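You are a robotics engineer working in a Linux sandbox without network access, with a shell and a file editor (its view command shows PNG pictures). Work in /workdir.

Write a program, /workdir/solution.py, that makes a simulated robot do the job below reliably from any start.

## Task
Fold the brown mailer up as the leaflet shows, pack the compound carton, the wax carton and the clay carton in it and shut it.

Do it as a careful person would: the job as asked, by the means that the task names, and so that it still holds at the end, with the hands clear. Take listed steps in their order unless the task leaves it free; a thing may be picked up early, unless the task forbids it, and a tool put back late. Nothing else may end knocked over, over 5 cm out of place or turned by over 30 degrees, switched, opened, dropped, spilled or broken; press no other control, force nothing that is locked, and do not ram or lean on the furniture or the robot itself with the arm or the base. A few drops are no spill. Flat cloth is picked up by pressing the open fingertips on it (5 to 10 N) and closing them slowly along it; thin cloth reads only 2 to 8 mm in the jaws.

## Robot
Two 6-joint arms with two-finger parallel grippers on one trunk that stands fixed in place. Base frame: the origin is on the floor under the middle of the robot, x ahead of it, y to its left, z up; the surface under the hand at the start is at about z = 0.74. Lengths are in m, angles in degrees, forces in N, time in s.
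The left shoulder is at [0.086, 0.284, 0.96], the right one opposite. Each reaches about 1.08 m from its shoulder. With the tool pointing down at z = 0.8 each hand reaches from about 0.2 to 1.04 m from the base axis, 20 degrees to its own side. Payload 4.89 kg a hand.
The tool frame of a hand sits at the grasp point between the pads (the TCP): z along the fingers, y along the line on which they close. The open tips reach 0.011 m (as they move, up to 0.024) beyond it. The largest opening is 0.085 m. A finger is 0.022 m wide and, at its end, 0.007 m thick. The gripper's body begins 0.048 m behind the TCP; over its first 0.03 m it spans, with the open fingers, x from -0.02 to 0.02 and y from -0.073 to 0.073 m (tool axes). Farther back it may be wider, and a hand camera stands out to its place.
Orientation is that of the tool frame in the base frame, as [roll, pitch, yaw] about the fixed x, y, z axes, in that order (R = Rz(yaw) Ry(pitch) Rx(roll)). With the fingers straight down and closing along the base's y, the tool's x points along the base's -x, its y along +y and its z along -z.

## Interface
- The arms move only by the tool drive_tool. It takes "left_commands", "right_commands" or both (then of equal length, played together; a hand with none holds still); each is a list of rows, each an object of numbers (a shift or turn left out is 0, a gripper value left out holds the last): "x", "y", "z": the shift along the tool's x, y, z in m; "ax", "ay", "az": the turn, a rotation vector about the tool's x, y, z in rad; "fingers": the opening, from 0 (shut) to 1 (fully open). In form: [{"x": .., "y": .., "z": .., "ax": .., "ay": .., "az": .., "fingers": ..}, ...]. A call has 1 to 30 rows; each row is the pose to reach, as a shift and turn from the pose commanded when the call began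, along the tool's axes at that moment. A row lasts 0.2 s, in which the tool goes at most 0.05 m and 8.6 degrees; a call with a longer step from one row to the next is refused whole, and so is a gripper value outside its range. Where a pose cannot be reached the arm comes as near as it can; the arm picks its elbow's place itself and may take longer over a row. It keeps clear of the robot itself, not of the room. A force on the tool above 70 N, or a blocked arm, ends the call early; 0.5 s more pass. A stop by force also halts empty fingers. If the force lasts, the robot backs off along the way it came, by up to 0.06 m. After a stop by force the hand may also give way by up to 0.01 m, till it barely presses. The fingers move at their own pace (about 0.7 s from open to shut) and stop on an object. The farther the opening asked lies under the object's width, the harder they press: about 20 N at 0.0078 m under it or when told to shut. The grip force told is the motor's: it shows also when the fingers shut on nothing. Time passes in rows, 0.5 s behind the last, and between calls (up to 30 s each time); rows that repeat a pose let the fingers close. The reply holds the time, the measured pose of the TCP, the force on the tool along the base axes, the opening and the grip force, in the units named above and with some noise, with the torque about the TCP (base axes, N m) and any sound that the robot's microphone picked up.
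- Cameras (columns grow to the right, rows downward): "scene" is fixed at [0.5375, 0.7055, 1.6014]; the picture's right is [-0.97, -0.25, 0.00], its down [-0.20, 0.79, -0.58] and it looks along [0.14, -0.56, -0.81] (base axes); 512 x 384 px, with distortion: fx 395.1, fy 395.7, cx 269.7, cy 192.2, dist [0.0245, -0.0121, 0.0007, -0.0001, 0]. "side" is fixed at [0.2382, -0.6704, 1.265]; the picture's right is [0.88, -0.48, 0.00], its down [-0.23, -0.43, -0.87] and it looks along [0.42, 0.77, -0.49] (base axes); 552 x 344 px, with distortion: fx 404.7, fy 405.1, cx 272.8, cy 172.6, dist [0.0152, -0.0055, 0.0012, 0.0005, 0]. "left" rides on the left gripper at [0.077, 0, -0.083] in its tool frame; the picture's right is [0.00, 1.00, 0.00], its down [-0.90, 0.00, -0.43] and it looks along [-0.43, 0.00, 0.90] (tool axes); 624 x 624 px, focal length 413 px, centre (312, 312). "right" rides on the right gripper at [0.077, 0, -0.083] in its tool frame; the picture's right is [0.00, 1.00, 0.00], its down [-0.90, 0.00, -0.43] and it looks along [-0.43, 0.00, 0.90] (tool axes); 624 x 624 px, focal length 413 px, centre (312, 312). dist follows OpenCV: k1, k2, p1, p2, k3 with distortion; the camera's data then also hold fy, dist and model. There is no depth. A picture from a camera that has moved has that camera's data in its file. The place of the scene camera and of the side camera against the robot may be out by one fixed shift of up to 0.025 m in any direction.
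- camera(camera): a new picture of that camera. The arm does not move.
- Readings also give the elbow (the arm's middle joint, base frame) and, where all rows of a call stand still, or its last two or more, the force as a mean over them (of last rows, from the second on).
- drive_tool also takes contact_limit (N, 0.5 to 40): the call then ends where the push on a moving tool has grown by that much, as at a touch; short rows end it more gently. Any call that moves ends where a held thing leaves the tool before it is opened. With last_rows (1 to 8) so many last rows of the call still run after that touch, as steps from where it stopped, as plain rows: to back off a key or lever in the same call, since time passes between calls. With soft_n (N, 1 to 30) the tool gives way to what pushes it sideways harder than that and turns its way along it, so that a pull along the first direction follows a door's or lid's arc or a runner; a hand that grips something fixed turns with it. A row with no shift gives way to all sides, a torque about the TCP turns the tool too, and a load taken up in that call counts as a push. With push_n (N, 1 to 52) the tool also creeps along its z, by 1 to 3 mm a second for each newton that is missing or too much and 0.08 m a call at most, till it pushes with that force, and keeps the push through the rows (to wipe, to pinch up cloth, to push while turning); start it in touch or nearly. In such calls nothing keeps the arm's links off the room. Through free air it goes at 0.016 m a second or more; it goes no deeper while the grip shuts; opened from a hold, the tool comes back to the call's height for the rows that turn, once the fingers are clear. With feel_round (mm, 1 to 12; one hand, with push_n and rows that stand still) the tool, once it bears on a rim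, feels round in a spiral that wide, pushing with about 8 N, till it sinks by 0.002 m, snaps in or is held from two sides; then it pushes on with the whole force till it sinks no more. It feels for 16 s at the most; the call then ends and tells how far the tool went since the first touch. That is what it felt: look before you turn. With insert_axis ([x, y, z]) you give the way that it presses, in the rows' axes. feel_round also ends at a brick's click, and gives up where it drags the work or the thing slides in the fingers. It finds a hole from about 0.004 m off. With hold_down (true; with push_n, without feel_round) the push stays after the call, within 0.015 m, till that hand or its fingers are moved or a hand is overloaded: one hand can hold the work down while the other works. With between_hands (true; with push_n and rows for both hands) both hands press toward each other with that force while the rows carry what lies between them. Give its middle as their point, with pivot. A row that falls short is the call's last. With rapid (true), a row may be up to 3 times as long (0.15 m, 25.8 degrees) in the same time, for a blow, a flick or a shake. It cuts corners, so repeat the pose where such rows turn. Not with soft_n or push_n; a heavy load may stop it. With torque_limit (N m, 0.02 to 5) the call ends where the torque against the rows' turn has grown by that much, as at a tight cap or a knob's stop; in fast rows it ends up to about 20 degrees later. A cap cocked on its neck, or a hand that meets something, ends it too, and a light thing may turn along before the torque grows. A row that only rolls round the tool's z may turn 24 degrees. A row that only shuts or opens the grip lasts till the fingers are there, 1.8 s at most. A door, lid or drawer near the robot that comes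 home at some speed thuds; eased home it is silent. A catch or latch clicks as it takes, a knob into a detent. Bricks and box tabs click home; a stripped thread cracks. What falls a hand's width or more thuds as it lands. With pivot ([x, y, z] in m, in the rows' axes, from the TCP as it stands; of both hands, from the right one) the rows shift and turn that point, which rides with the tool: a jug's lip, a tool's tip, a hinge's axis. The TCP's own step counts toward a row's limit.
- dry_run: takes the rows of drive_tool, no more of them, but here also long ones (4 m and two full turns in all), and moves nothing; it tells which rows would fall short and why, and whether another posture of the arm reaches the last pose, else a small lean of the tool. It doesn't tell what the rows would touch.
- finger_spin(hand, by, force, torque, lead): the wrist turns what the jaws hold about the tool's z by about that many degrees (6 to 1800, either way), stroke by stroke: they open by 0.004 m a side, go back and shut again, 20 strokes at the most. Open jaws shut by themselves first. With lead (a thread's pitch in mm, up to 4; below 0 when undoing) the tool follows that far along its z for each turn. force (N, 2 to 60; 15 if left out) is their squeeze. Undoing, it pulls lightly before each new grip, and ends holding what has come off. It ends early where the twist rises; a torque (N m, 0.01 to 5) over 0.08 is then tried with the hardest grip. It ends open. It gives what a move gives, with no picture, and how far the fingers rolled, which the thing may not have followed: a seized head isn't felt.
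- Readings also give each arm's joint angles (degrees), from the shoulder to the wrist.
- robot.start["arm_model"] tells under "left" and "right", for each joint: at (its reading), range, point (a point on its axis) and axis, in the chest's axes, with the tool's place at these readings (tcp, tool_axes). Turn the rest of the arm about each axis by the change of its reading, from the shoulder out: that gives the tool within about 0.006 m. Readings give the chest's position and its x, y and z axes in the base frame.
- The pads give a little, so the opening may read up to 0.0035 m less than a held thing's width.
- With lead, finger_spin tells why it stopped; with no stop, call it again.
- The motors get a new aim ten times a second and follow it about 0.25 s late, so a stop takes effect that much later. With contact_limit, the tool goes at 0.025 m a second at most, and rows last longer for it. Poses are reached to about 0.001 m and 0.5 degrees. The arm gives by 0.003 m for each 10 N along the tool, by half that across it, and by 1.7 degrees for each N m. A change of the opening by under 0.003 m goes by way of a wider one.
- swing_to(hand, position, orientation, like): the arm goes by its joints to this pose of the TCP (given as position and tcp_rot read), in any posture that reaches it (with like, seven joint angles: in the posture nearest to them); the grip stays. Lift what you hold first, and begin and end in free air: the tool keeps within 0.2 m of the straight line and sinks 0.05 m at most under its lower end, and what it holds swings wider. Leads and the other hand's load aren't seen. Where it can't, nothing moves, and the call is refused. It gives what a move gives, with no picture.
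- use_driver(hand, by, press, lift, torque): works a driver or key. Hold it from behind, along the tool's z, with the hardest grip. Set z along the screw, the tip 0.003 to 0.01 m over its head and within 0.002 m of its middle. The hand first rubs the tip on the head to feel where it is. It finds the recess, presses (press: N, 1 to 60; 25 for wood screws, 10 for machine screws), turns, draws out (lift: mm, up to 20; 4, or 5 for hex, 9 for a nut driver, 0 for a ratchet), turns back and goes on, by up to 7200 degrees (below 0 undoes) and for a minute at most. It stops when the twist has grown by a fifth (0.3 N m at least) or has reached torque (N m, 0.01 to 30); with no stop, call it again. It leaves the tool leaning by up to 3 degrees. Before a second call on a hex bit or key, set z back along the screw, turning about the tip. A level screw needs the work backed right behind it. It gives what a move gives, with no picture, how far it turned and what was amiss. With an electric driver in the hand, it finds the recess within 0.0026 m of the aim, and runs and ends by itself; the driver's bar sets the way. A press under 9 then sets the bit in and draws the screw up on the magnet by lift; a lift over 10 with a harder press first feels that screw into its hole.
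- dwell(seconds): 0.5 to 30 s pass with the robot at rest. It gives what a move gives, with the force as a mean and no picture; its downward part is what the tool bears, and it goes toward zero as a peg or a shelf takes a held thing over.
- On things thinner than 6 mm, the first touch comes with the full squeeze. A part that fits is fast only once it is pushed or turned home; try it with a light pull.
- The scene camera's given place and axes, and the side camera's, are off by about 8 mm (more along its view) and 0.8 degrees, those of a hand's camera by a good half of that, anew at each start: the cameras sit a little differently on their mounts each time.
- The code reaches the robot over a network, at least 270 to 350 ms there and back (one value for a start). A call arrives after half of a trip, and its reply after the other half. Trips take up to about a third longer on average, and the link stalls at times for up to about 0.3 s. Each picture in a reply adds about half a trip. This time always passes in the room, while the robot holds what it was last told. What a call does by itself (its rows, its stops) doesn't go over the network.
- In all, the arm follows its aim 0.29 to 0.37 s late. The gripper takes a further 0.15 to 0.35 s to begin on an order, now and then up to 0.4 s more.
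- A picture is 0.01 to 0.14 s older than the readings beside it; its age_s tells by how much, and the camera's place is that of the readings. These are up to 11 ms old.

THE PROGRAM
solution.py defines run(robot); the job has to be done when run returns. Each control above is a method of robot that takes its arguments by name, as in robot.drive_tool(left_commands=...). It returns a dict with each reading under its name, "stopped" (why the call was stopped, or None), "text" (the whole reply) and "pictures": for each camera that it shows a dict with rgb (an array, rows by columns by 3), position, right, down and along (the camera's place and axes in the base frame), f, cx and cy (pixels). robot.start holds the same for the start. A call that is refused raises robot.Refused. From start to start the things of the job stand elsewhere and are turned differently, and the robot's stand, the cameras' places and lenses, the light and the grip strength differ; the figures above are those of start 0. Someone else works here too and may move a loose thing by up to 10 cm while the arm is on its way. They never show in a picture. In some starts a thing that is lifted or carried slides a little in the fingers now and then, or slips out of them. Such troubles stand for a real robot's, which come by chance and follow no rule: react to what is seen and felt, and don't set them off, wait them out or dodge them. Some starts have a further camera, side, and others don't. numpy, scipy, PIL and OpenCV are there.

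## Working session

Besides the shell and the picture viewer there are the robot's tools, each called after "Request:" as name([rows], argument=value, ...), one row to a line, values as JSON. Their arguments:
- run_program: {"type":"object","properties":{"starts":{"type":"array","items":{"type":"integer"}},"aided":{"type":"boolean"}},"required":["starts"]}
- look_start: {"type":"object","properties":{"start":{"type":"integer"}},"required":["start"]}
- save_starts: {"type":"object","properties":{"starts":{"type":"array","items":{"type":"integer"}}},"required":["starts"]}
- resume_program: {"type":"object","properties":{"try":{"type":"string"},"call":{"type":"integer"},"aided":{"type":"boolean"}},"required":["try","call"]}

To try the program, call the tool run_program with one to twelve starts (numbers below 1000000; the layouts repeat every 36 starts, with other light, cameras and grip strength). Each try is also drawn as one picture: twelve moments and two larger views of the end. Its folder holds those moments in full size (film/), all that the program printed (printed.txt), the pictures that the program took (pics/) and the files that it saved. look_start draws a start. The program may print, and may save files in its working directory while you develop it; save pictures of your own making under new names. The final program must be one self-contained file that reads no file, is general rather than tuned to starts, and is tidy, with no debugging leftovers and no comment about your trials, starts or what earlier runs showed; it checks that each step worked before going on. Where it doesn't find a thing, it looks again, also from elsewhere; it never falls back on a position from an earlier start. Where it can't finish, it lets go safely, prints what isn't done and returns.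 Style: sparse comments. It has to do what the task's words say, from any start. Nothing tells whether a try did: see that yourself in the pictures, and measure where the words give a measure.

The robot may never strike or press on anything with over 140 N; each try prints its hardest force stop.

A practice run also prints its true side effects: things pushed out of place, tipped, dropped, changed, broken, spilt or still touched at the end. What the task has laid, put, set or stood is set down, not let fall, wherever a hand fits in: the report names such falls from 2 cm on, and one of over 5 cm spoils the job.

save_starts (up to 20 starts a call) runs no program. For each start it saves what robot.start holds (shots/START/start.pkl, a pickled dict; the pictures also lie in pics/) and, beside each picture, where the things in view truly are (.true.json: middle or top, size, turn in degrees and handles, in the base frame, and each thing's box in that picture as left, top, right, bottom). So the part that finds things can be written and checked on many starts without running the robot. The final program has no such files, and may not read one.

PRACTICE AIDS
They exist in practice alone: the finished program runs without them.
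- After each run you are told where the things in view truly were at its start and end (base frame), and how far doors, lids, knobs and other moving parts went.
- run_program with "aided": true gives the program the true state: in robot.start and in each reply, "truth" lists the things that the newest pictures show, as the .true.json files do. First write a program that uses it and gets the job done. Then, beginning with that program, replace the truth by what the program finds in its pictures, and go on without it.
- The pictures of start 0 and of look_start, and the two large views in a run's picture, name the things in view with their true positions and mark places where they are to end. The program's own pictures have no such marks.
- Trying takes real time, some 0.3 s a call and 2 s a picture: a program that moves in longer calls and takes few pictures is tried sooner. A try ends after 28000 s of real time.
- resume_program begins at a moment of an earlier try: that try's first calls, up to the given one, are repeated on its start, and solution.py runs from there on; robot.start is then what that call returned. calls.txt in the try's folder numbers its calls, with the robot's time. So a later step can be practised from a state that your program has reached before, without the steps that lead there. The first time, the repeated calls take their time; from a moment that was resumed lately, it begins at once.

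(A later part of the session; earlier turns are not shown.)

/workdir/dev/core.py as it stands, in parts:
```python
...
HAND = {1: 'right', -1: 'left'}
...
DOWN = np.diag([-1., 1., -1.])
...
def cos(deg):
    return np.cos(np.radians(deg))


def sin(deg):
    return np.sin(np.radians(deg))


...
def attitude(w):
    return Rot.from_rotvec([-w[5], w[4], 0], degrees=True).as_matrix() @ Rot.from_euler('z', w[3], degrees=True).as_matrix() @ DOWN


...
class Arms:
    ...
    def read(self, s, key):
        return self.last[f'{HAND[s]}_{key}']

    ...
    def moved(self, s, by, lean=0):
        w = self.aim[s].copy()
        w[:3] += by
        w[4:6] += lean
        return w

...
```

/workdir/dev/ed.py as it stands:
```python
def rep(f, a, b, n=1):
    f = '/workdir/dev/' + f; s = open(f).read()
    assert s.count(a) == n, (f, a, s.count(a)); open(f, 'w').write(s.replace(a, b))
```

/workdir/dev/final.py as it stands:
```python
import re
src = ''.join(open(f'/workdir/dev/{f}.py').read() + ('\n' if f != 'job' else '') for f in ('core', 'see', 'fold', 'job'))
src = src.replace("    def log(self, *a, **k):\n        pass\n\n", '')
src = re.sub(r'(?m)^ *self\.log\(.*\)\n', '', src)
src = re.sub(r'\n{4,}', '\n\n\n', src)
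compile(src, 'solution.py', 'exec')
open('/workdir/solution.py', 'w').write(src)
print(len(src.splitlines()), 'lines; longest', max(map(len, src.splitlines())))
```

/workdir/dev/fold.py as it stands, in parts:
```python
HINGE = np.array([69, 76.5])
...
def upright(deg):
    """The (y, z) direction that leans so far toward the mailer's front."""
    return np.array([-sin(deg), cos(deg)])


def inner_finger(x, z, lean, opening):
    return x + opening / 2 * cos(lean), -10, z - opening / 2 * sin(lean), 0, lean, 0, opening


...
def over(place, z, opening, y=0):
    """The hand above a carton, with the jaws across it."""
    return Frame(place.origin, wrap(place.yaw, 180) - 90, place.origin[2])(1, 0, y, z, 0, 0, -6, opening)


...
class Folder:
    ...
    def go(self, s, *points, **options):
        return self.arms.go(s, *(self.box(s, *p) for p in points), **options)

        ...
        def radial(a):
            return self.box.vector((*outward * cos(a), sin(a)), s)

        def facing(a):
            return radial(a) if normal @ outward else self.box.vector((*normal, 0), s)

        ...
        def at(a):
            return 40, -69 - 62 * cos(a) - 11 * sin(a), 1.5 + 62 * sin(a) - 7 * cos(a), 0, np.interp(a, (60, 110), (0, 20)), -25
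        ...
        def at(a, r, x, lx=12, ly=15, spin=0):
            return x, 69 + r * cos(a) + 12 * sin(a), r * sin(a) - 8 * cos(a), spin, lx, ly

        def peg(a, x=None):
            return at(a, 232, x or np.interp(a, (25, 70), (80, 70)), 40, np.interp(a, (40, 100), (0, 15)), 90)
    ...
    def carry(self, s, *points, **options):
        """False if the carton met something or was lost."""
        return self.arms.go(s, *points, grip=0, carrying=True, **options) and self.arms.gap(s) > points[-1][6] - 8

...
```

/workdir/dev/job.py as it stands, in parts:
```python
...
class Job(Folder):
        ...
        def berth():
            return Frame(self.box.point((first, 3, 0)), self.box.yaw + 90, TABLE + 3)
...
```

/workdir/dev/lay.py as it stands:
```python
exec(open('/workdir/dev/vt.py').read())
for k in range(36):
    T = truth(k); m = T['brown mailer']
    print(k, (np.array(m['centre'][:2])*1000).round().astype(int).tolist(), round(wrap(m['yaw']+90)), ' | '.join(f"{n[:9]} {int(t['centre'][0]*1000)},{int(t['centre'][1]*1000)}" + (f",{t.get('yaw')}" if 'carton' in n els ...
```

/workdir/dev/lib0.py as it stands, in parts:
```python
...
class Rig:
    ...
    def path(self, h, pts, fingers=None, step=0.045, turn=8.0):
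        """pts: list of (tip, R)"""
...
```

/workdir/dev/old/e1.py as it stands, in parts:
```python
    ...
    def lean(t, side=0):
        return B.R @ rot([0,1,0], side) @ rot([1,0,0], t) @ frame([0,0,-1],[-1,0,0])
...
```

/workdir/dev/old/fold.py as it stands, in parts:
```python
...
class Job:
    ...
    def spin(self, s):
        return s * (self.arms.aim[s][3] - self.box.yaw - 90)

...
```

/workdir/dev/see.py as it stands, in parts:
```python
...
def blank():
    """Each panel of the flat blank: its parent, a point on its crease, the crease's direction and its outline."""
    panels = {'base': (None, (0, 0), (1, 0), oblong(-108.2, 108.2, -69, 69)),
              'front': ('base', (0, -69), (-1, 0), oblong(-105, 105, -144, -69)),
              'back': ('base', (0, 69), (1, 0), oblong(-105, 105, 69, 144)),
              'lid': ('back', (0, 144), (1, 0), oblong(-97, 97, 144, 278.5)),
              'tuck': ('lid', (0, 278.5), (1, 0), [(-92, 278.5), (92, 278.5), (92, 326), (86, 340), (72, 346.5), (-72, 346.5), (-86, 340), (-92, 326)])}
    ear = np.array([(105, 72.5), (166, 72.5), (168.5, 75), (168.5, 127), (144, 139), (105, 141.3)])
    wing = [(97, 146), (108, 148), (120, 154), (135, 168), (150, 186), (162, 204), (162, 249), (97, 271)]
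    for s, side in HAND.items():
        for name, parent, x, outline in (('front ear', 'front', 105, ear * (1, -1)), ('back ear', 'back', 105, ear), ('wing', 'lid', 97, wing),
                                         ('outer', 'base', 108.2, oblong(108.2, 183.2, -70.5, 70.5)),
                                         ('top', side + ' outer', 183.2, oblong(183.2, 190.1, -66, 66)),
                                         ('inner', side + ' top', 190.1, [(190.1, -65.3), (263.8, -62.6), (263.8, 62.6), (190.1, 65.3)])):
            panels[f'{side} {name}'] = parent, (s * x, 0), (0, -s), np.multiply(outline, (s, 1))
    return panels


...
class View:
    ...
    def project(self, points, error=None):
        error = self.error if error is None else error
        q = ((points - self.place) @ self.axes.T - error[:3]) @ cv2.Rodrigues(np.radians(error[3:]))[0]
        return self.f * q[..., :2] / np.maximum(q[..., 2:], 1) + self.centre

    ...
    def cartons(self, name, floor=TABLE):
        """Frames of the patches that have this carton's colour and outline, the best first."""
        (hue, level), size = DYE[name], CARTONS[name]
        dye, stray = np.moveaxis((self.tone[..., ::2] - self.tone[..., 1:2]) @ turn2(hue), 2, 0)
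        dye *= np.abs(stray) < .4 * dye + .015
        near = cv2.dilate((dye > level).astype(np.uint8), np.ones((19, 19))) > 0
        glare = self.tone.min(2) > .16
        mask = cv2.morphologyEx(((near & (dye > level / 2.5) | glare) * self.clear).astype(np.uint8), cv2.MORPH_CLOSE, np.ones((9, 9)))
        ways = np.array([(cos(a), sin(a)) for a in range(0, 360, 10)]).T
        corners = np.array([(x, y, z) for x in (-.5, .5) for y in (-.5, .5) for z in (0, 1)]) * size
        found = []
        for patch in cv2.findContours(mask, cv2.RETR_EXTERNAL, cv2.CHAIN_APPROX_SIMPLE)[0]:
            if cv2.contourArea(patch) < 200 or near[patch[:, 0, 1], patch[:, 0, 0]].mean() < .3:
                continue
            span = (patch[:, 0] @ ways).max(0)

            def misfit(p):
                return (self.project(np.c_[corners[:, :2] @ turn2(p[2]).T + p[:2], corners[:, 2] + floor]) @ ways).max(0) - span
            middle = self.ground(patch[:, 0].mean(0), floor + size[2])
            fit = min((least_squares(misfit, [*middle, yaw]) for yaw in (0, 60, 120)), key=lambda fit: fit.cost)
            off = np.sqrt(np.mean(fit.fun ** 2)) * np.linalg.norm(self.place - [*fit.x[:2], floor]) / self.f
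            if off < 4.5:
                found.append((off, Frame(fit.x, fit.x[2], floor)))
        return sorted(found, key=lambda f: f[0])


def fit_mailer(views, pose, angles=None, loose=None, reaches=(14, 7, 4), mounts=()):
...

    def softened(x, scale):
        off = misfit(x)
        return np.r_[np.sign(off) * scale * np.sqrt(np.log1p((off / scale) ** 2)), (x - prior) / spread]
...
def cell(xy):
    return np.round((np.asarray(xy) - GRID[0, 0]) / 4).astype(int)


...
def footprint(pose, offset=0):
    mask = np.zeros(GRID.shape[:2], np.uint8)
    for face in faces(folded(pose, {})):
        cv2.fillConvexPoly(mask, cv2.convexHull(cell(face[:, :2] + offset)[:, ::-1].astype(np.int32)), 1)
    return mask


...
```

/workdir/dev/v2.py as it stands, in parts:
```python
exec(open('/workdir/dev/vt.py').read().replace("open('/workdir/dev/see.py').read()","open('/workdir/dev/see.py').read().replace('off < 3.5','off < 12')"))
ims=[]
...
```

```bash
cd /workdir; sed -n 800,1145p solution.py
```

```text
        def closing(lid, lean, opening):
            return 0, *on_lid(lid, 98) + opening / 2 * upright(90 - lean), 90, 0, lean, opening
        self.go(-s, (200, -20, 140, 90, 40))
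        self.go(s, (150, -20, 290, 90, 0, 0, 70), (0, 0, 290, 90, 0, 0, 70), leading(0, 45, 50), leading(0, 45, 20), wait=1)
        self.go(s, *(leading(a, t) for a, t in ((0, 50), (0, 60), (1, 70), (5, 77), (15, 80), (25, 82), (36, 85))), step=8, wait=1)
        self.go(-s, (230, 60, 130, 90, 50, 20), (160, 115, 70, 90, 50, 20), (0, 105, 55, 90, 50, 20))
        self.go(-s, (0, 82, 55, 90, 50, 20), step=8, wait=1)
        self.go(s, *(steering(a, t) for a, t in ((38, 92), (41, 102), (45, 109), (50, 112))), step=6, wait=2)
        self.go(s, *(steering(a, np.interp(a, (60, 68), (112, 106))) for a in range(52, 69, 2)), wait=2)
        self.go(s, closing(69, -12, 60), closing(70, 3, 70), closing(72, 12, 70), wait=1)
        self.go(s, *(closing(a, 12, 70) for a in range(75, 94, 2)), wait=3)
        self.go(-s, (0, 105, 60, 90, 50, 20), (200, 110, 130, 90, 40, 10), PERCH)
        self.arms.go(s, self.arms.moved(s, [0, 0, 60]))

    def press_lid(self, s):
        """Push the lid's front edge home; true if it is down on the walls."""
        self.go(s, (0, -52, 140, 90), (0, -52, 90, 90), step=15, wait=1)
        self.arms.go(s, self.arms.aim[s], wait=14, push_n=9, along=[0, 0, -1])
        z = self.tip(s)[2]
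        self.go(s, (0, -52, 140, 90), PERCH)
        return z < 81


ROOM = Frame((0, 0), -90, TABLE)
FACING = 150, -120, 270, 0, 10, -28
BERTHS = {'compound': (-32, -64), 'wax': (32, 57), 'clay': (-7, -7)}


def lookout(attempt):
    return 230 + 40 * attempt, 430 + 30 * attempt, 550 - 25 * attempt, 0, 0, -12


class Job(Folder):
    """The order of the work, and the looks that guide and check it."""

    def __init__(self, robot):
        super().__init__(robot)
        self.mounts = {s: np.zeros(6) for s in HAND}
        self.cartons = {}
        self.goal = self.room = self.stance = None

    def view(self, s):
        return View(self.arms.picture(HAND[s]), self.mounts[s])

    def views_from(self, point):
        self.arms.move({s: [ROOM(s, *point)] for s in HAND}, wait=2)
        return [self.view(s) for s in HAND]

    def spot_cartons(self, views, names):
        for name in names:
            found = [f for view in views for f in view.cartons(name)]
            if found:
                self.cartons[name] = min(found, key=lambda f: f[0])[1]
            else:
                self.cartons.pop(name, None)

    def survey(self):
        """Find the blank, the cartons and the free table, and calibrate the hand cameras on the blank."""
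        for attempt in range(4):
            self.mounts = {s: np.zeros(6) for s in HAND}
            out = 25 * attempt
            high = self.views_from(lookout(attempt))
            views = high + self.views_from((160 + out, 600, 330 + out, 90))
            self.arms.move({s: [ROOM(s, 200 + out, 600, 330 + out, 0, 10)] for s in HAND})
            views += self.views_from((150 + out, 600, 330 + out, -90, 25))
            pose, _, share = fit_mailer(views, find_blank(views), reaches=(20, 14, 7, 4, 3), mounts=list(self.mounts.values()))
            self.spot_cartons(views, CARTONS)
            if share > .6 and len(self.cartons) == len(CARTONS):
                break
        else:
            raise Failed('the mailer and the three cartons are not all to be seen')
        edge = table_edge(views)
        self.box, self.goal = Frame(pose, pose[2], TABLE), Frame((np.clip(edge + 160, 545, 645), 0), -90, TABLE)
        known = distance_to(footprint(pose) + sum(patch(place, CARTONS[name]) for name, place in self.cartons.items())) < 30
        self.room = np.minimum(distance_to(~(bare_table(high) | known) & (GRID[..., 0] > edge + 25)), GRID[..., 0] - edge + 25)

    def find_carton(self, name):
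        """Look at a carton from close by; if it is not where it was, search the table. Gives the hand that looked."""
        for attempt in range(6):
            if name in self.cartons:
                place = self.cartons[name]
                s = 1 if place.origin[1] < self.goal.origin[1] else -1
                self.clear_way(s, place)
                for z, y in (190, 5), (190, 65), (300, -20):
                    self.arms.go(s, over(place, z, 0, y), wait=2)
                    self.spot_cartons([self.view(s)], [name])
                    if name in self.cartons:
                        break
                if name in self.cartons:
                    if z < 300 and np.linalg.norm(self.cartons[name].origin - place.origin) < 30:
                        return s
                    continue
                self.arms.go(s, self.box(s, *PERCH) if self.angles['back'] else ROOM(s, *lookout(0)))
            self.spot_cartons(self.views_from(lookout(attempt)), [name])
        raise Failed(f'the {name} carton is not to be seen')

    def clear_way(self, s, place):
        """Bring the hand to a carton's side of the table without passing over the mailer."""
        if not self.angles['back']:
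            self.arms.go(-s, ROOM(-s, 330, 520, 300))
        elif self.tip(s)[0] < 270:
            self.go(s, (290, -30, 230))

    def pick(self, name):
        for _ in range(4):
            s = self.find_carton(name)
            if self.grasp(s, self.cartons[name], CARTONS[name]):
                return s
        raise Failed(f'the {name} carton could not be gripped')

    def move_carton(self, s, name, place):
        """Take the gripped carton low over the table to that place."""
        width = CARTONS[name][1]
        if self.carry(s, over(self.cartons[name], 30, width), step=15) and self.carry(s, over(place, 30, width), step=25, wait=1):
            self.cartons[name] = place
        self.put_down(s, name)

    def put_down(self, s, name):
        x, y, z, spin = self.arms.measured(s)[:4]
        self.cartons[name] = Frame((x, y), spin, TABLE)
        if not self.set_down(s, self.cartons[name], CARTONS[name][1]):
            raise Failed(f'the {name} carton could not be set down')
        self.arms.go(s, over(self.cartons[name], 190, 0))

    def clear_table(self):
        """Set aside the cartons that lie where the blank or the hands will go."""
        for _ in range(8):
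            needed = patch(Frame(self.goal.point((0, 10, 0)), self.goal.yaw, TABLE), (720, 240))
            for k in np.linspace(0, 1, 13):
                needed |= footprint(between(self.box, self.goal, k).pose)
            margin = distance_to(needed)
            patches = {name: patch(place, CARTONS[name]) for name, place in self.cartons.items()}
            name = min(patches, key=lambda name: margin[patches[name] > 0].min())
            if margin[patches[name] > 0].min() > 15:
                return
            s, (length, width, _) = self.pick(name), CARTONS[name]
            others = distance_to(sum(p for other, p in patches.items() if other != name))
            reach = 900 - np.linalg.norm(GRID - ARM_BASE[s], axis=2)
            spare = np.minimum.reduce([margin - 30, others - 45, self.room - 70, reach, -s * GRID[..., 1] - 100])
            spare = cv2.erode(spare.astype(np.float32), np.ones((length // 4 | 1, width // 4 | 1)))
            score = np.minimum(spare, 10) - .02 * np.linalg.norm(GRID - self.cartons[name].origin[:2], axis=2)
            best = np.unravel_index(score.argmax(), score.shape)
            self.move_carton(s, name, Frame(GRID[best], 0, TABLE))
        raise Failed('there is no room to fold in')

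    def square_up(self):
        """Slide the blank, stroke by stroke, till it lies square before the robot with the lid away from it."""
        for _ in range(12):
            self.clear_table()
            off = np.linalg.norm(self.goal.origin - self.box.origin), abs(wrap(self.goal.yaw - self.box.yaw))
            if off[0] < 12 and off[1] < 3:
                return
            self.arms.move({s: [ROOM(s, 170 - s * self.box.origin[1], self.box.origin[0], 200, 0, 12)] for s in HAND})
            self.slide(between(self.box, self.goal, min(1.25, 1 / (off[0] / 150 + off[1] / 45))))
            self.arms.move({s: [ROOM(s, 170 - s * self.box.origin[1], self.box.origin[0] - 30, 330, 0, 10)] for s in HAND}, wait=2)
            if not self.locate([self.view(s) for s in HAND]):
                self.survey()
        raise Failed('the blank would not slide')

    def locate(self, views, bent=()):
        """Bring the mailer's place and its creases' angles up to date. `bent` names creases just worked on."""
        if self.holder:
            self.follow()
        fits = []
        for effort in range(3):
            pose, angles = search_pose(views, self.box.pose, self.angles) if effort == 2 else self.box.pose, dict(self.angles)
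            for name in [*bent, *(wall for wall in ('back', 'front') if effort and self.slack.get(wall, 0) > 4)]:
                angles[name] = search_angle(views, pose, angles, name)
            pose, angles, share = fit_mailer(views, pose, angles, self.slack, (24, 14, 7, 4))
            fits.append((share - .04 * effort, pose, angles))
            if share > .8:
                break
        share, pose, angles = max(fits, key=lambda fit: fit[0])
        if share > .58:
            self.place_box(pose)
            self.angles.update({name: angles[name] for name in bent})
        return share > .58

    def place_box(self, pose):
        if self.holder:
            self.holder[2][:] += pose[:2] - self.box.origin[:2]
        self.box = Frame(pose, pose[2], TABLE)

    def look(self, s, bent=(), first=PERCH):
        views = []
        for point in first, (200, -20, 330, 0, 20), (120, -90, 300, 0, 8, -10):
            self.go(s, point, wait=2)
            views.append(self.view(s))
            if self.locate(views, bent):
                return
        raise Failed('the mailer is not to be seen')

    def take_hold(self, s, how):
        """Change the holding hand, with a look before and after."""
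        for _ in range(3):
            self.let_go()
            self.look(-s)
            aimed = self.box.origin.copy()
            if how(s):
                self.look(-s)
                if np.linalg.norm(self.box.origin - aimed) < 12:
                    self.stance = s, how
                    return
            else:
                self.arms.go(s, self.arms.moved(s, [0, 0, 100]))
                self.go(s, PERCH)
        raise Failed('the mailer could not be held')

    def bend(self, s, hold, how, wanted, first=PERCH):
        """While the other hand holds the mailer, work creases till they stay at about the wanted angles."""
        for attempt in range(5):
            if attempt or self.stance != (-s, hold):
                self.take_hold(-s, hold)
            try:
                how()
                self.expect(wanted)
            except Missed:
                self.arms.go(s, self.arms.moved(s, [0, 0, 100]))
                self.expect({name: self.angles[name] for name in wanted})
            self.look(s, list(wanted), first)
            if all(self.angles[name] > .65 * angle for name, angle in wanted.items()):
                return
        raise Failed(' and '.join(wanted) + ' would not stay bent')

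    def lay_out(self):
        self.survey()
        self.square_up()
        self.both({s: [PERCH] for s in HAND})

    def fold(self):
        self.bend(1, self.hold_far, self.front_wall, {'front': 82})
        self.bend(1, self.hold_wide, self.lift_lid, {'back': 14})
        self.bend(1, self.hold_wide, self.back_wall, {'back': 78})
        for s in 1, -1:
            self.bend(s, self.hold_base, lambda: self.ears(s), {HAND[s] + ' front ear': 80, HAND[s] + ' back ear': 80})
        for s in -1, 1:
            self.bend(s, self.hold_base, lambda: self.side_flap(s), {HAND[s] + ' outer': 45, HAND[s] + ' inner': 33})
        self.let_go()
        self.look(1)
        self.hold_ears(-1)
        for s in 1, -1:
            self.look(s)
            self.side_wall(s)
        self.let_go()

    def find_inside(self, s, name):
        """The carton's x, y and turn in the mailer, or None."""
        for y in 0, -30, 25:
            self.go(s, (0, y - 10, 210, 0, 0, -6), wait=2)
            found = self.view(s).cartons(name, TABLE + 3)
            if found:
                self.cartons[name] = place = found[0][1]
                x, y, _ = self.box.local(place.origin)
                return (x, y, wrap(place.yaw - self.box.yaw - 90, 180)) if abs(x) < 100 and abs(y) < 70 else None

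    def bring(self, name, berth):
        """Fetch a carton from the table and stand it in the mailer. Gives the hand, and whether it got there."""
        width = CARTONS[name][1]
        s = self.pick(name)
        self.look(-s)
        outside = [self.box(s, x, -10, z, 0, 0, -6, width) for x, z in ((290, 30), (215, 30), (215, 108))]
        if self.carry(s, over(self.cartons[name], 30, width), step=15) and self.carry(s, *outside, over(berth(), 103, width), step=25, wait=2):
            if self.set_down(s, berth(), width):
                self.arms.go(s, over(berth(), 130, width + 7))
                return s, True
            self.carry(s, over(berth(), 103, width), *outside[::-1], step=25)
        if self.arms.gap(s) > width - 8:
            self.put_down(s, name)
        self.arms.go(s, self.arms.moved(s, [0, 0, TABLE + 200 - self.arms.aim[s][2]]))
        return s, False

    def straighten(self, s, name, berth):
        """Grip a carton again inside the mailer and stand it in its berth."""
        place, width = self.cartons[name], CARTONS[name][1]
        if not self.grasp(s, place, CARTONS[name]):
            return False
        arrived = self.carry(s, over(place, 12, width), over(berth, 12, width), step=6)
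        return self.set_down(s, berth if arrived else place, width) and arrived

    def stow(self, name, first, last):
        """The hand fits in only near the middle: set the carton down at x = first and push it on to x = last."""
        def berth():
            return Frame(self.box.point((first, 3, 0)), self.box.yaw + 90, TABLE + 3)
        (length, width, _), inside = CARTONS[name], None
        for _ in range(6):
            if inside:
                placed = self.straighten(s, name, berth())
            else:
                s, placed = self.bring(name, berth)
            if self.tip(s)[0] > 130:
                self.go(s, (230, -30, 210))
            inside = self.find_inside(s, name)
            if inside:
                x, y, turn = inside
                if abs(x) > 45 or placed and abs(x - first) < 10 and abs(y - 3) < 63 - length / 2 and abs(turn) < 12:
                    if abs(x) <= 45 and first != last:
                        self.push_aside(s, x, last, width)
                    return self.go(s, PERCH)
        raise Failed(f'the {name} carton does not lie in its place')

    def pack(self):
        self.look(1)
        for name, berth in BERTHS.items():
            self.stow(name, *berth)

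    def close(self):
        for s in HAND:
            self.bend(s, self.hold_wall, lambda: self.wing(s), {HAND[s] + ' wing': 88}, FACING)
            self.go(s, PERCH)
        self.bend(-1, self.hold_wall, lambda: self.tuck(-1), {'tuck': 46}, FACING)
        self.go(-1, PERCH)
        self.let_go()
        self.look(1)
        for _ in range(3):
            self.shut(-1)
            self.expect({'lid': 90, 'tuck': 90}, 3)
            self.look(1, ['lid', 'tuck'])
            if self.angles['lid'] > 75 and any(self.press_lid(-1) for _ in range(2)):
                self.look(1, ['lid'])
                if self.angles['lid'] > 80:
                    return
        raise Failed('the lid does not stay shut')

    def give_up(self):
        for s in HAND:
            name = min(CARTONS, key=lambda name: abs(CARTONS[name][1] - self.arms.gap(s)))
            if self.arms.asked[s] <= 0 and self.arms.gap(s) > 25:
                self.put_down(s, name)
        self.let_go()
        for s in HAND:
            self.arms.go(s, self.arms.moved(s, [0, 0, max(0, TABLE + 200 - self.arms.aim[s][2])]), contact_limit=15)


def run(robot):
    job = Job(robot)
    steps = [('laying the blank out', job.lay_out), ('folding', job.fold), ('packing', job.pack), ('shutting', job.close)]
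    try:
        while steps:
            steps[0][1]()
            steps.pop(0)
    except (Failed, robot.Refused) as why:
        print(f"Not done: {', '.join(name for name, _ in steps)} ({why}).")
        try:
            job.give_up()
        except (Failed, robot.Refused) as why:
            print(f'The hands are not clear: {why}.')
```

```bash
cd /workdir; cp -r dev/core.py dev/see.py dev/fold.py dev/job.py /tmp/ ; mkdir -p dev/old/c8; cp dev/core.py dev/see.py dev/fold.py dev/job.py dev/old/c8/; awk 'length>135 {print FILENAME": "FNR": "length": "$0}' dev/core.py dev/see.py dev/fold.py dev/job.py; python3 -m pyflakes solution.py 2>&1 | head; grep -n "footprint" dev/*.py | grep -v old; grep -n "self.log" dev/core.py dev/see.py dev/fold.py dev/job.py
```

```text
dev/core.py: 124: 136:                 if all(np.linalg.norm(p - q) < 48 and np.trace(P.T @ Q) > 1 + 2 * cos(8.3) for (p, P), (q, Q) in zip(poses, poses[1:])):
dev/see.py: 5: 160: FINGERS = np.array([(0, 624), (0, 560), (165, 450), (215, 455), (235, 370), (270, 345), (355, 345), (390, 370), (410, 455), (460, 450), (624, 560), (624, 624)])
dev/see.py: 18: 152:               'tuck': ('lid', (0, 278.5), (1, 0), [(-92, 278.5), (92, 278.5), (92, 326), (86, 340), (72, 346.5), (-72, 346.5), (-86, 340), (-92, 326)])}
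dev/see.py: 22: 143:         for name, parent, x, outline in (('front ear', 'front', 105, ear * (1, -1)), ('back ear', 'back', 105, ear), ('wing', 'lid', 97, wing),
dev/see.py: 25: 138:                                          ('inner', side + ' top', 190.1, [(190.1, -65.3), (263.8, -62.6), (263.8, 62.6), (190.1, 65.3)])):
dev/see.py: 83: 148:         self.votes = self.clear * (self.tone[..., 0] > -2) * (1. * card - ((np.abs(self.brown) < .2) & (self.tone[..., 2] > -1))).astype(np.float32)
dev/see.py: 166: 149:         return np.concatenate([((view.project(np.einsum('nij,nj->ni', R[panel], local) + t[panel], errors.get(id(view.error))) - uv) * normal).sum(1)
dev/fold.py: 18: 144:     return inner_finger(108.2 + r * cos(a) + 6 * sin(a), r * sin(a) - cos(a), np.interp(a, (40, 90), (45, 40)), np.interp(a, (45, 85), (0, 64)))
dev/fold.py: 113: 139:         self.go(s, (*edge - normal * 14, z + 3, *pose), (*edge + normal * 20, z + 3, *pose), (*edge + normal * 20, z - 2.5, *pose), wait=2)
dev/fold.py: 131: 158:         arms.go(s, *(arms.moved(s, radius * (radial(b - d) - radial(b)) + off * facing(b - d)) for d, off in ((b / 8, 2), (b / 4, 6), (b / 2.5, 25))), wait=1)
dev/fold.py: 180: 143:         self.go(1, (40, -168, 25, 0, 0, -25), (40, -158, 9, 0, 0, -25), at(16), *map(at, (30, 45, 60, 75, 90, 105, 120, 135)), step=15, wait=2)
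dev/fold.py: 203: 145:         self.go(1, (230, 100, 200, 45, 30), (190, 250, 130, 90, 40, -5), peg(20, 135), peg(6, 135), peg(6), *map(peg, range(15, 101, 8)), wait=1)
dev/fold.py: 218: 225:         self.go(1, at(128, 64, -30), at(122, 150, 20, 18, 18), at(115, 215, 60, 35, 18), at(95, 232, 70, 40, 15), at(72, 232, 80, 40, 10), at(70, 220, 190, 40, 10), (225, 150, 150, 0, 40, 10), (235, -30, 200, 0, 30), step=35)
dev/fold.py: 234: 165:             self.go(s, (225, end * 110, 90, -90, 59, end * 10), (177, end * 117, 35, *at(end, -30)[3:]), *(at(end, a) for a in range(-30, 100, 15)), step=25, wait=2)
dev/fold.py: 251: 170:             self.go(s, *((113 - inward, 0, z + (low - z) * k, 90, 0, 0, 85 + (opening - 85) * k) for k, inward in ((0, 0), (.4, 0), (.55, 6), (.7, 12), (1, 12))), wait=3)
dev/fold.py: 388: 139:             return HINGE + 134.5 * upright(lid) + np.interp(lid, (30, 55), (44, 41)) * upright(lid + tuck) + 1.5 * upright(lid + tuck - 90)
dev/fold.py: 395: 156:             return 0, *(a + b) / 2 + (np.interp(tuck, (85, 105), (0, 3)), 0), 90, 0, np.degrees(np.arctan2(b[1] - a[1], a[0] - b[0])), np.linalg.norm(b - a)
dev/job.py: 245: 143:         if self.carry(s, over(self.cartons[name], 30, width), step=15) and self.carry(s, *outside, over(berth(), 103, width), step=25, wait=2):
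python3.13: No module named pyflakes
dev/job.py:53:        known = distance_to(footprint(pose) + sum(patch(place, CARTONS[name]) for name, place in self.cartons.items())) < 30
dev/job.py:111:                needed |= footprint(between(self.box, self.goal, k).pose)
dev/see.py:210:def footprint(pose, offset=0):
dev/see.py:226:        shape = footprint((*GRID[tuple(middle)], yaw))[middle[0] - 90:middle[0] + 91, middle[1] - 90:middle[1] + 91]
dev/t.py:392:def footprint(pose, offset=0):
dev/t.py:408:        shape = footprint((*GRID[tuple(middle)], yaw))[middle[0] - 90:middle[0] + 91, middle[1] - 90:middle[1] + 91]
dev/t.py:922:        known = distance_to(footprint(pose) + sum(patch(place, CARTONS[name]) for name, place in self.cartons.items())) < 30
dev/t.py:980:                needed |= footprint(between(self.box, self.goal, k).pose)
dev/fold.py:115:        self.log('edge')
dev/fold.py:127:            self.log(f'lift{b:.0f}')
dev/fold.py:134:        self.log('lifted', 1)
dev/fold.py:151:        self.log('pressed')
dev/fold.py:155:        self.log('slid')
dev/fold.py:164:        self.log('hold', 1)
dev/fold.py:181:        self.log('f135', 1)
dev/fold.py:184:            self.log(f'f{a}')
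dev/fold.py:186:        self.log('done', 1)
dev/fold.py:204:        self.log('b100', 1)
dev/fold.py:206:        self.log('rest')
dev/fold.py:212:        self.log('b115', 1)
dev/fold.py:214:        self.log('slid', 1)
dev/fold.py:217:            self.log(f'b{a}')
dev/fold.py:220:        self.log('done', 1)
dev/fold.py:235:            self.log('e90', 1)
dev/fold.py:237:            self.log('e160', 1)
dev/fold.py:239:            self.log('ear', 1)
dev/fold.py:249:            self.log('ears')
dev/fold.py:252:            self.log('drawn', 1)
dev/fold.py:256:        self.log('hold', 2)
dev/fold.py:271:        self.log('o90', 1)
dev/fold.py:273:        self.log('back', 1)
dev/fold.py:283:        self.log('o90', 1)
dev/fold.py:286:            self.log(f'r{aa[-1]}', 1)
dev/fold.py:295:        self.log('down')
dev/fold.py:298:            self.log('pushed', 1)
dev/fold.py:301:                self.log('more', 1)
dev/fold.py:307:        self.log('seated', 2)
dev/fold.py:317:            self.log('grasp')
dev/fold.py:335:        self.log('set', 1)
dev/fold.py:349:            self.log('aside', 1)
dev/fold.py:363:        self.log('w90', 1)
dev/fold.py:365:        self.log('w160', 1)
dev/fold.py:367:        self.log('wing', 1)
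dev/fold.py:375:        self.log('grip', 1)
dev/fold.py:377:        self.log('bent', 1)
dev/fold.py:380:        self.log('tuck', 1)
dev/fold.py:402:        self.log('l40', 1)
dev/fold.py:405:        self.log('fence', 1)
dev/fold.py:407:        self.log('l55', 1)
dev/fold.py:409:        self.log('l70', 1)
dev/fold.py:411:        self.log('l73', 1)
dev/fold.py:413:        self.log('l91', 1)
dev/fold.py:416:        self.log('shut', 2)
dev/fold.py:423:        self.log('pressed', 2)
dev/job.py:55:        self.log('survey')
dev/job.py:70:                    self.log('carton ' + name)
dev/job.py:124:            self.log(f'park {name} {GRID[best]} spare {spare[best]:.0f}')
dev/job.py:236:                self.log(f'inside {name} {x:.0f} {y:.0f} {wrap(place.yaw - self.box.yaw - 90, 180):.0f}')
```

```bash
cd /workdir; cat dev/ed.py; cat dev/b.sh; cat dev/s.sh; python3 dev/lay.py 2>&1 | head -50
```

```text
def rep(f, a, b, n=1):
    f = '/workdir/dev/' + f; s = open(f).read()
    assert s.count(a) == n, (f, a, s.count(a)); open(f, 'w').write(s.replace(a, b))
#!/bin/bash
# b.sh tail [real]: build dev/t.py (or solution.py)
cd /workdir/dev
if [ "$2" = real ]; then cat core.py see.py fold.py job.py aid.py realaid.py $1 > ../solution.py; else cat core.py see.py fold.py job.py aid.py simaid.py $1 > ${OUT:-t.py}; fi
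#!/bin/bash
export OMP_NUM_THREADS=1 OPENBLAS_NUM_THREADS=1 OUT=/tmp/t$$.py; cd /workdir; dev/b.sh $1; python3 dev/sim.py $OUT ${2:-6}; cp $OUT dev/t.py
0 [684, 206] -91 clay cart 598,-316,24.0 | compound  627,454,76.0 | wax carto 751,-222,104.0
1 [690, -90] 60 clay cart 619,-287,-49.0 | compound  654,454,-15.0 | wax carto 495,-266,172.0
2 [705, -48] 78 clay cart 495,-241,105.0 | compound  523,362,143.0 | wax carto 509,-462,-153.0
3 [632, -86] 29 clay cart 527,-376,79.0 | compound  603,296,-81.0 | wax carto 625,-474,-140.0
4 [693, -68] -67 clay cart 752,-539,157.0 | compound  624,202,-68.0 | wax carto 500,-334,115.0
5 [728, -20] 30 clay cart 901,-307,-129.0 | compound  707,380,28.0 | wax carto 657,-345,-92.0
6 [666, 9] -2 clay cart 819,-308,-60.0 | compound  612,415,87.0 | wax carto 636,-318,-4.0
7 [634, 78] 19 clay cart 769,-259,127.0 | compound  624,458,42.0 | wax carto 525,-354,42.0
8 [698, -32] -68 clay cart 675,-433,124.0 | compound  573,153,168.0 | wax carto 519,-308,48.0
9 [687, -185] 43 clay cart 643,-518,159.0 | compound  579,354,23.0 | wax carto 570,-406,45.0
10 [592, 161] -37 clay cart 728,-181,174.0 | compound  600,527,-10.0 | wax carto 562,-305,-109.0
11 [645, -86] 92 clay cart 701,-342,17.0 | compound  518,414,104.0 | wax carto 464,-309,-45.0
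12 [604, -67] -12 clay cart 686,-353,117.0 | compound  623,365,-143.0 | wax carto 920,-307,-116.0
13 [588, -179] -28 clay cart 597,-513,57.0 | compound  586,220,-164.0 | wax carto 494,-539,-22.0
14 [687, -14] -65 clay cart 597,-370,22.0 | compound  573,329,23.0 | wax carto 712,-452,-23.0
15 [692, -12] 22 clay cart 766,-479,136.0 | compound  729,348,178.0 | wax carto 743,-354,-9.0
16 [635, -1] 22 clay cart 594,-362,-13.0 | compound  604,421,-133.0 | wax carto 530,-264,-55.0
17 [678, -142] 72 clay cart 712,-474,117.0 | compound  603,451,49.0 | wax carto 518,-364,94.0
18 [530, -46] 10 clay cart 503,-478,-179.0 | compound  514,343,11.0 | wax carto 534,-369,12.0
19 [736, -145] 58 clay cart 528,-351,43.0 | compound  526,237,33.0 | wax carto 831,-396,119.0
20 [684, -87] 43 clay cart 536,-303,-175.0 | compound  673,332,150.0 | wax carto 598,-481,-11.0
21 [687, -14] -28 clay cart 749,-303,-143.0 | compound  564,419,174.0 | wax carto 636,-302,-155.0
22 [618, -138] -18 clay cart 652,-505,177.0 | compound  592,225,58.0 | wax carto 488,-469,163.0
23 [707, -86] 97 clay cart 736,-472,153.0 | compound  671,324,16.0 | wax carto 591,-465,58.0
24 [674, -26] -7 clay cart 763,-356,162.0 | compound  665,366,-30.0 | wax carto 658,-358,81.0
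25 [629, -203] 102 clay cart 571,-457,-137.0 | compound  525,279,79.0 | wax carto 528,-599,-177.0
26 [720, 121] 48 clay cart 517,-54,127.0 | compound  611,509,-151.0 | wax carto 520,-278,33.0
27 [643, -234] 43 clay cart 722,-519,-141.0 | compound  524,325,126.0 | wax carto 566,-477,-58.0
28 [723, -122] 80 clay cart 697,-527,-49.0 | compound  530,204,109.0 | wax carto 596,-359,-129.0
29 [761, -182] -33 clay cart 893,-515,176.0 | compound  758,112,-125.0 | wax carto 729,-515,98.0
30 [660, -120] -21 clay cart 885,-414,-157.0 | compound  556,151,122.0 | wax carto 712,-517,-123.0
31 [686, -14] -5 clay cart 788,-420,65.0 | compound  577,313,167.0 | wax carto 805,-256,79.0
32 [663, -42] -4 clay cart 827,-293,174.0 | compound  757,351,-55.0 | wax carto 542,-486,155.0
33 [651, 25] -99 clay cart 559,-457,79.0 | compound  512,359,129.0 | wax carto 474,-377,93.0
34 [618, 15] -36 clay cart 795,-350,-85.0 | compound  673,444,-98.0 | wax carto 661,-301,106.0
35 [563, -83] 18 clay cart 578,-422,-138.0 | compound  554,309,-134.0 | wax carto 468,-363,102.0
```

```bash
cd /workdir/dev; cat > /tmp/e.py <<'EOF'
import sys; sys.path.insert(0,'/workdir/dev')
from ed import rep
rep('core.py', """                if all(np.linalg.norm(p - q) < 48 and np.trace(P.T @ Q) > 1 + 2 * cos(8.3) for (p, P), (q, Q) in zip(poses, poses[1:])):
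""", """                if all(np.linalg.norm(p - q) < 48 and np.trace(P.T @ Q) > 1 + 2 * cos(8.3)
                       for (p, P), (q, Q) in zip(poses, poses[1:])):
""")
rep('core.py', """    return Rot.from_rotvec([-w[5], w[4], 0], degrees=True).as_matrix() @ Rot.from_euler('z', w[3], degrees=True).as_matrix() @ DOWN
""", """    lean, spin = Rot.from_rotvec([-w[5], w[4], 0], degrees=True), Rot.from_euler('z', w[3], degrees=True)
    return lean.as_matrix() @ spin.as_matrix() @ DOWN
""")
rep('see.py', """FINGERS = np.array([(0, 624), (0, 560), (165, 450), (215, 455), (235, 370), (270, 345), (355, 345), (390, 370), (410, 455), (460, 450), (624, 560), (624, 624)])
""", """FINGERS = np.array([(0, 624), (0, 560), (165, 450), (215, 455), (235, 370), (270, 345),
                    (355, 345), (390, 370), (410, 455), (460, 450), (624, 560), (624, 624)])
""")
rep('see.py', """    panels = {'base':""", """    tuck = [(-92, 278.5), (92, 278.5), (92, 326), (86, 340), (72, 346.5), (-72, 346.5), (-86, 340), (-92, 326)]
    panels = {'base':""")
rep('see.py', """(1, 0), [(-92, 278.5), (92, 278.5), (92, 326), (86, 340), (72, 346.5), (-72, 346.5), (-86, 340), (-92, 326)])}""", "(1, 0), tuck)}")
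rep('see.py', """    for s, side in HAND.items():
        for name, parent, x, outline in (('front ear', 'front', 105, ear * (1, -1)), ('back ear', 'back', 105, ear), ('wing', 'lid', 97, wing),
""", """    inner = [(190.1, -65.3), (263.8, -62.6), (263.8, 62.6), (190.1, 65.3)]
    for s, side in HAND.items():
        for name, parent, x, outline in (('front ear', 'front', 105, ear * (1, -1)),
                                         ('back ear', 'back', 105, ear),
                                         ('wing', 'lid', 97, wing),
""")
rep('see.py', "190.1, [(190.1, -65.3), (263.8, -62.6), (263.8, 62.6), (190.1, 65.3)])):", "190.1, inner)):")
rep('see.py', """        self.votes = self.clear * (self.tone[..., 0] > -2) * (1. * card - ((np.abs(self.brown) < .2) & (self.tone[..., 2] > -1))).astype(np.float32)
""", """        pale = (np.abs(self.brown) < .2) & (self.tone[..., 2] > -1)
        self.votes = self.clear * (self.tone[..., 0] > -2) * (1. * card - pale).astype(np.float32)
""")
s = open('/workdir/dev/see.py').read()
i = s.index("        return np.concatenate([((view.project(np.einsum"); j = s.index("    def softened")
s = s[:i] + """        off = []
        for view, (panel, local, normal, uv, _) in zip(views, pairs):
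            points = np.einsum('nij,nj->ni', R[panel], local) + t[panel]
            off.append(((view.project(points, errors.get(id(view.error))) - uv) * normal).sum(1))
        return np.concatenate(off)

""" + s[j:]
i = s.index("        for patch in cv2.findContours"); j = s.index("        return sorted(found")
s = s[:i] + s[i:j].replace('patch', 'blob') + s[j:]
s = s.replace("def footprint(pose, offset=0):", "def footprint(pose):").replace("cell(face[:, :2] + offset)", "cell(face[:, :2])")
s = s.replace("Frames of the patches that have", "Frames of the blobs that have")
open('/workdir/dev/see.py', 'w').write(s)
rep('fold.py', """    return inner_finger(108.2 + r * cos(a) + 6 * sin(a), r * sin(a) - cos(a), np.interp(a, (40, 90), (45, 40)), np.interp(a, (45, 85), (0, 64)))
""", """    lean, opening = np.interp(a, (40, 90), (45, 40)), np.interp(a, (45, 85), (0, 64))
    return inner_finger(108.2 + r * cos(a) + 6 * sin(a), r * sin(a) - cos(a), lean, opening)
""")
rep('fold.py', """        self.go(s, (*edge - normal * 14, z + 3, *pose), (*edge + normal * 20, z + 3, *pose), (*edge + normal * 20, z - 2.5, *pose), wait=2)
""", """        self.go(s, *((*edge + normal * out, z + up, *pose) for out, up in ((-14, 3), (20, 3), (20, -2.5))), wait=2)
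""")
rep('fold.py', """        arms.go(s, *(arms.moved(s, radius * (radial(b - d) - radial(b)) + off * facing(b - d)) for d, off in ((b / 8, 2), (b / 4, 6), (b / 2.5, 25))), wait=1)
""", """        back = (b - b / 8, 2), (b - b / 4, 6), (b - b / 2.5, 25)
        arms.go(s, *(arms.moved(s, radius * (radial(t) - radial(b)) + off * facing(t)) for t, off in back), wait=1)
""")
rep('fold.py', "at(16), *map(at, (30, 45, 60, 75, 90, 105, 120, 135)), step=15", "at(16), *map(at, range(30, 136, 15)), step=15")
rep('fold.py', """(190, 250, 130, 90, 40, -5), peg(20, 135), peg(6, 135), peg(6), *map(peg, range(15, 101, 8)), wait=1)""", """(190, 250, 130, 90, 40, -5), peg(20, 135), peg(6, 135), peg(6),
                *map(peg, range(15, 101, 8)), wait=1)""")
rep('fold.py', """at(95, 232, 70, 40, 15), at(72, 232, 80, 40, 10), at(70""", """at(95, 232, 70, 40, 15),
                at(72, 232, 80, 40, 10), at(70""")
rep('fold.py', """(177, end * 117, 35, *at(end, -30)[3:]), *(at(end, a)""", """(177, end * 117, 35, *at(end, -30)[3:]),
                    *(at(end, a)""")
rep('fold.py', """85 + (opening - 85) * k) for k, inward in""", """85 + (opening - 85) * k)
                         for k, inward in""")
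rep('fold.py', """            return HINGE + 134.5 * upright(lid) + np.interp(lid, (30, 55), (44, 41)) * upright(lid + tuck) + 1.5 * upright(lid + tuck - 90)
""", """            r = np.interp(lid, (30, 55), (44, 41))
            return HINGE + 134.5 * upright(lid) + r * upright(lid + tuck) + 1.5 * upright(lid + tuck - 90)
""")
rep('fold.py', """            return 0, *(a + b) / 2 + (np.interp(tuck, (85, 105), (0, 3)), 0), 90, 0, np.degrees(np.arctan2(b[1] - a[1], a[0] - b[0])), np.linalg.norm(b - a)
""", """            lean = np.degrees(np.arctan2(b[1] - a[1], a[0] - b[0]))
            return 0, *(a + b) / 2 + (np.interp(tuck, (85, 105), (0, 3)), 0), 90, 0, lean, np.linalg.norm(b - a)
""")
rep('job.py', """        if self.carry(s, over(self.cartons[name], 30, width), step=15) and self.carry(s, *outside, over(berth(), 103, width), step=25, wait=2):
""", """        lifted = self.carry(s, over(self.cartons[name], 30, width), step=15)
        if lifted and self.carry(s, *outside, over(berth(), 103, width), step=25, wait=2):
""")
EOF
python3 /tmp/e.py && cd /workdir && python3 dev/final.py && awk 'length>130 {print FNR": "length": "$0}' solution.py; for f in core see fold job; do diff dev/old/c8/$f.py dev/$f.py | wc -l; done; (MU_CARD=0.4 EDGE=0.5 dev/s.sh nil.py 29 2>&1 | tail -15)
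```

```text
1165 lines; longest 135
249: 135:     return [np.array([(*p, z) for z in (-1.5, 1.5) for p in PANELS[name][3]]) @ placed[name][0].T + placed[name][1] for name in PANELS]
323: 135:         mask = cv2.morphologyEx(((near & (dye > level / 2.5) | glare) * self.clear).astype(np.uint8), cv2.MORPH_CLOSE, np.ones((9, 9)))
526: 131:         ramp = [arms.moved(s, np.r_[inward / np.linalg.norm(inward) * .12 * newtons * k, 0]) for k in (0, .2, .45, .65, .8, .9, 1)]
577: 134:             arc = [arms.moved(s, radius * (radial(t) - radial(a)), -lean * (t - a) * radial(0)[:2]) for t in np.linspace(a, b, 7)[1:]]
823: 131:         self.go(s, *(leading(a, t) for a, t in ((0, 50), (0, 60), (1, 70), (5, 77), (15, 80), (25, 82), (36, 85))), step=8, wait=1)
973: 131:             self.arms.move({s: [ROOM(s, 170 - s * self.box.origin[1], self.box.origin[0] - 30, 330, 0, 10)] for s in HAND}, wait=2)
10
63
48
5
  526 w90      l(-105 61 127.9) f(-2.7 1.8 -0.4) g70.9 | F85 B91 Lid5 lW85 | off [0. 0.] 1 tilt1  T r:rightwalltop=13 l*:leftlidwing=4 l:leftlidwing=4
  529 w160     l(-60 64 127.8) f(-1.5 0.7 -0.6) g18.0 | B88 Lid2 lT84 lW161 | off [0. 0.] 1  T l:leftlidwing=4 r:rightwalltop=10 l:lid=4
  533 wing     | B87 Lid0 lW93 | off [0. 1.] 1  T l:lid=2 l:leftlidwing=3 r:rightwalltop=10
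  541 grip     l(-10 69 242.6) f(-1.5 -5.2 4.9) | B89 Lid1 lT85 rW92 | off [0. 0.] 0  T r:rightwalltop=11 l:tuckflap=14
  545 bent     l(-10 81 212.7) f(-1.7 -1.4 4.2) g2.4 | B85 Lid-9 Tk90 rT84 | off [-1. -1.] 0  T l:tuckflap=67 r:rightwalltop=11
  547 tuck     | B91 Lid0 Tk48 lT84 | off [-2. -2.] 1  T l:tuckflap=13 r:rightwalltop=11
  568 l40      l(-0 -13 165.5) f(-1.4 -1.7 3.3) g71.1 r(200 -20 140.0) f(0.0 0.0 0.0) | Lid39 Tk78 lT85 | off [ 1. -0.] 0  T r:rightwalltop=11 l:tuckflap=4
  572 fence    l(-0 -13 165.4) f(-1.2 -1.6 3.2) g71.0 r(-0 82 55.1) f(0.0 0.0 0.0) |  | off [ 1. -0.] 0  T l:tuckflap=4
  574 l55      l(0 -25 133.3) f(0.1 -4.1 3.2) g47.6 r(-0 83 55.2) f(0.0 1.8 0.3) | Lid52 Tk112 | off [1. 3.] 0  T l:tuckflap=5 r*:lid=1 r*:backwall=2
  576 l70      l(0 -39 100.9) f(0.3 -3.3 1.5) g50.1 r(-0 83 55.3) f(0.2 2.2 0.3) | Lid70 Tk106 rW93 | off [1. 3.] 0  T l:tuckflap=5 r*:backwall=2
  578 l73      l(-0 -57 116.3) f(-0.1 1.6 2.4) g70.9 r(-0 82 55.1) f(0.0 0.0 0.0) | Tk100 | off [1. 1.] 0  T l:tuckflap=3 r*:backwall=2 l:lid=2
  581 l91      l(0 -63 82.6) f(-1.1 -0.6 7.3) g70.8 r(-0 82 55.1) f(0.0 0.0 0.0) | Lid91 Tk88 rT85 lI90 rI90 lW95 rW95 | off [1. 1.] 0  T l:lid=4
  586 shut     l(-0 -63 140.2) f(0.2 -0.0 0.5) g70.3 |  | off [1. 1.] 0  T l:lid=4
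  592 pressed  l(-0 -52 72.8) f(-1.8 -1.7 9.0) |  | off [0. 0.] 0  T l:lid=4
robot 595s, real 70s, calls 322, fmax 53
```

```bash
cd /workdir
cp solution.py dev/old/c8/solution_030.py
```

```text
(no output)
```

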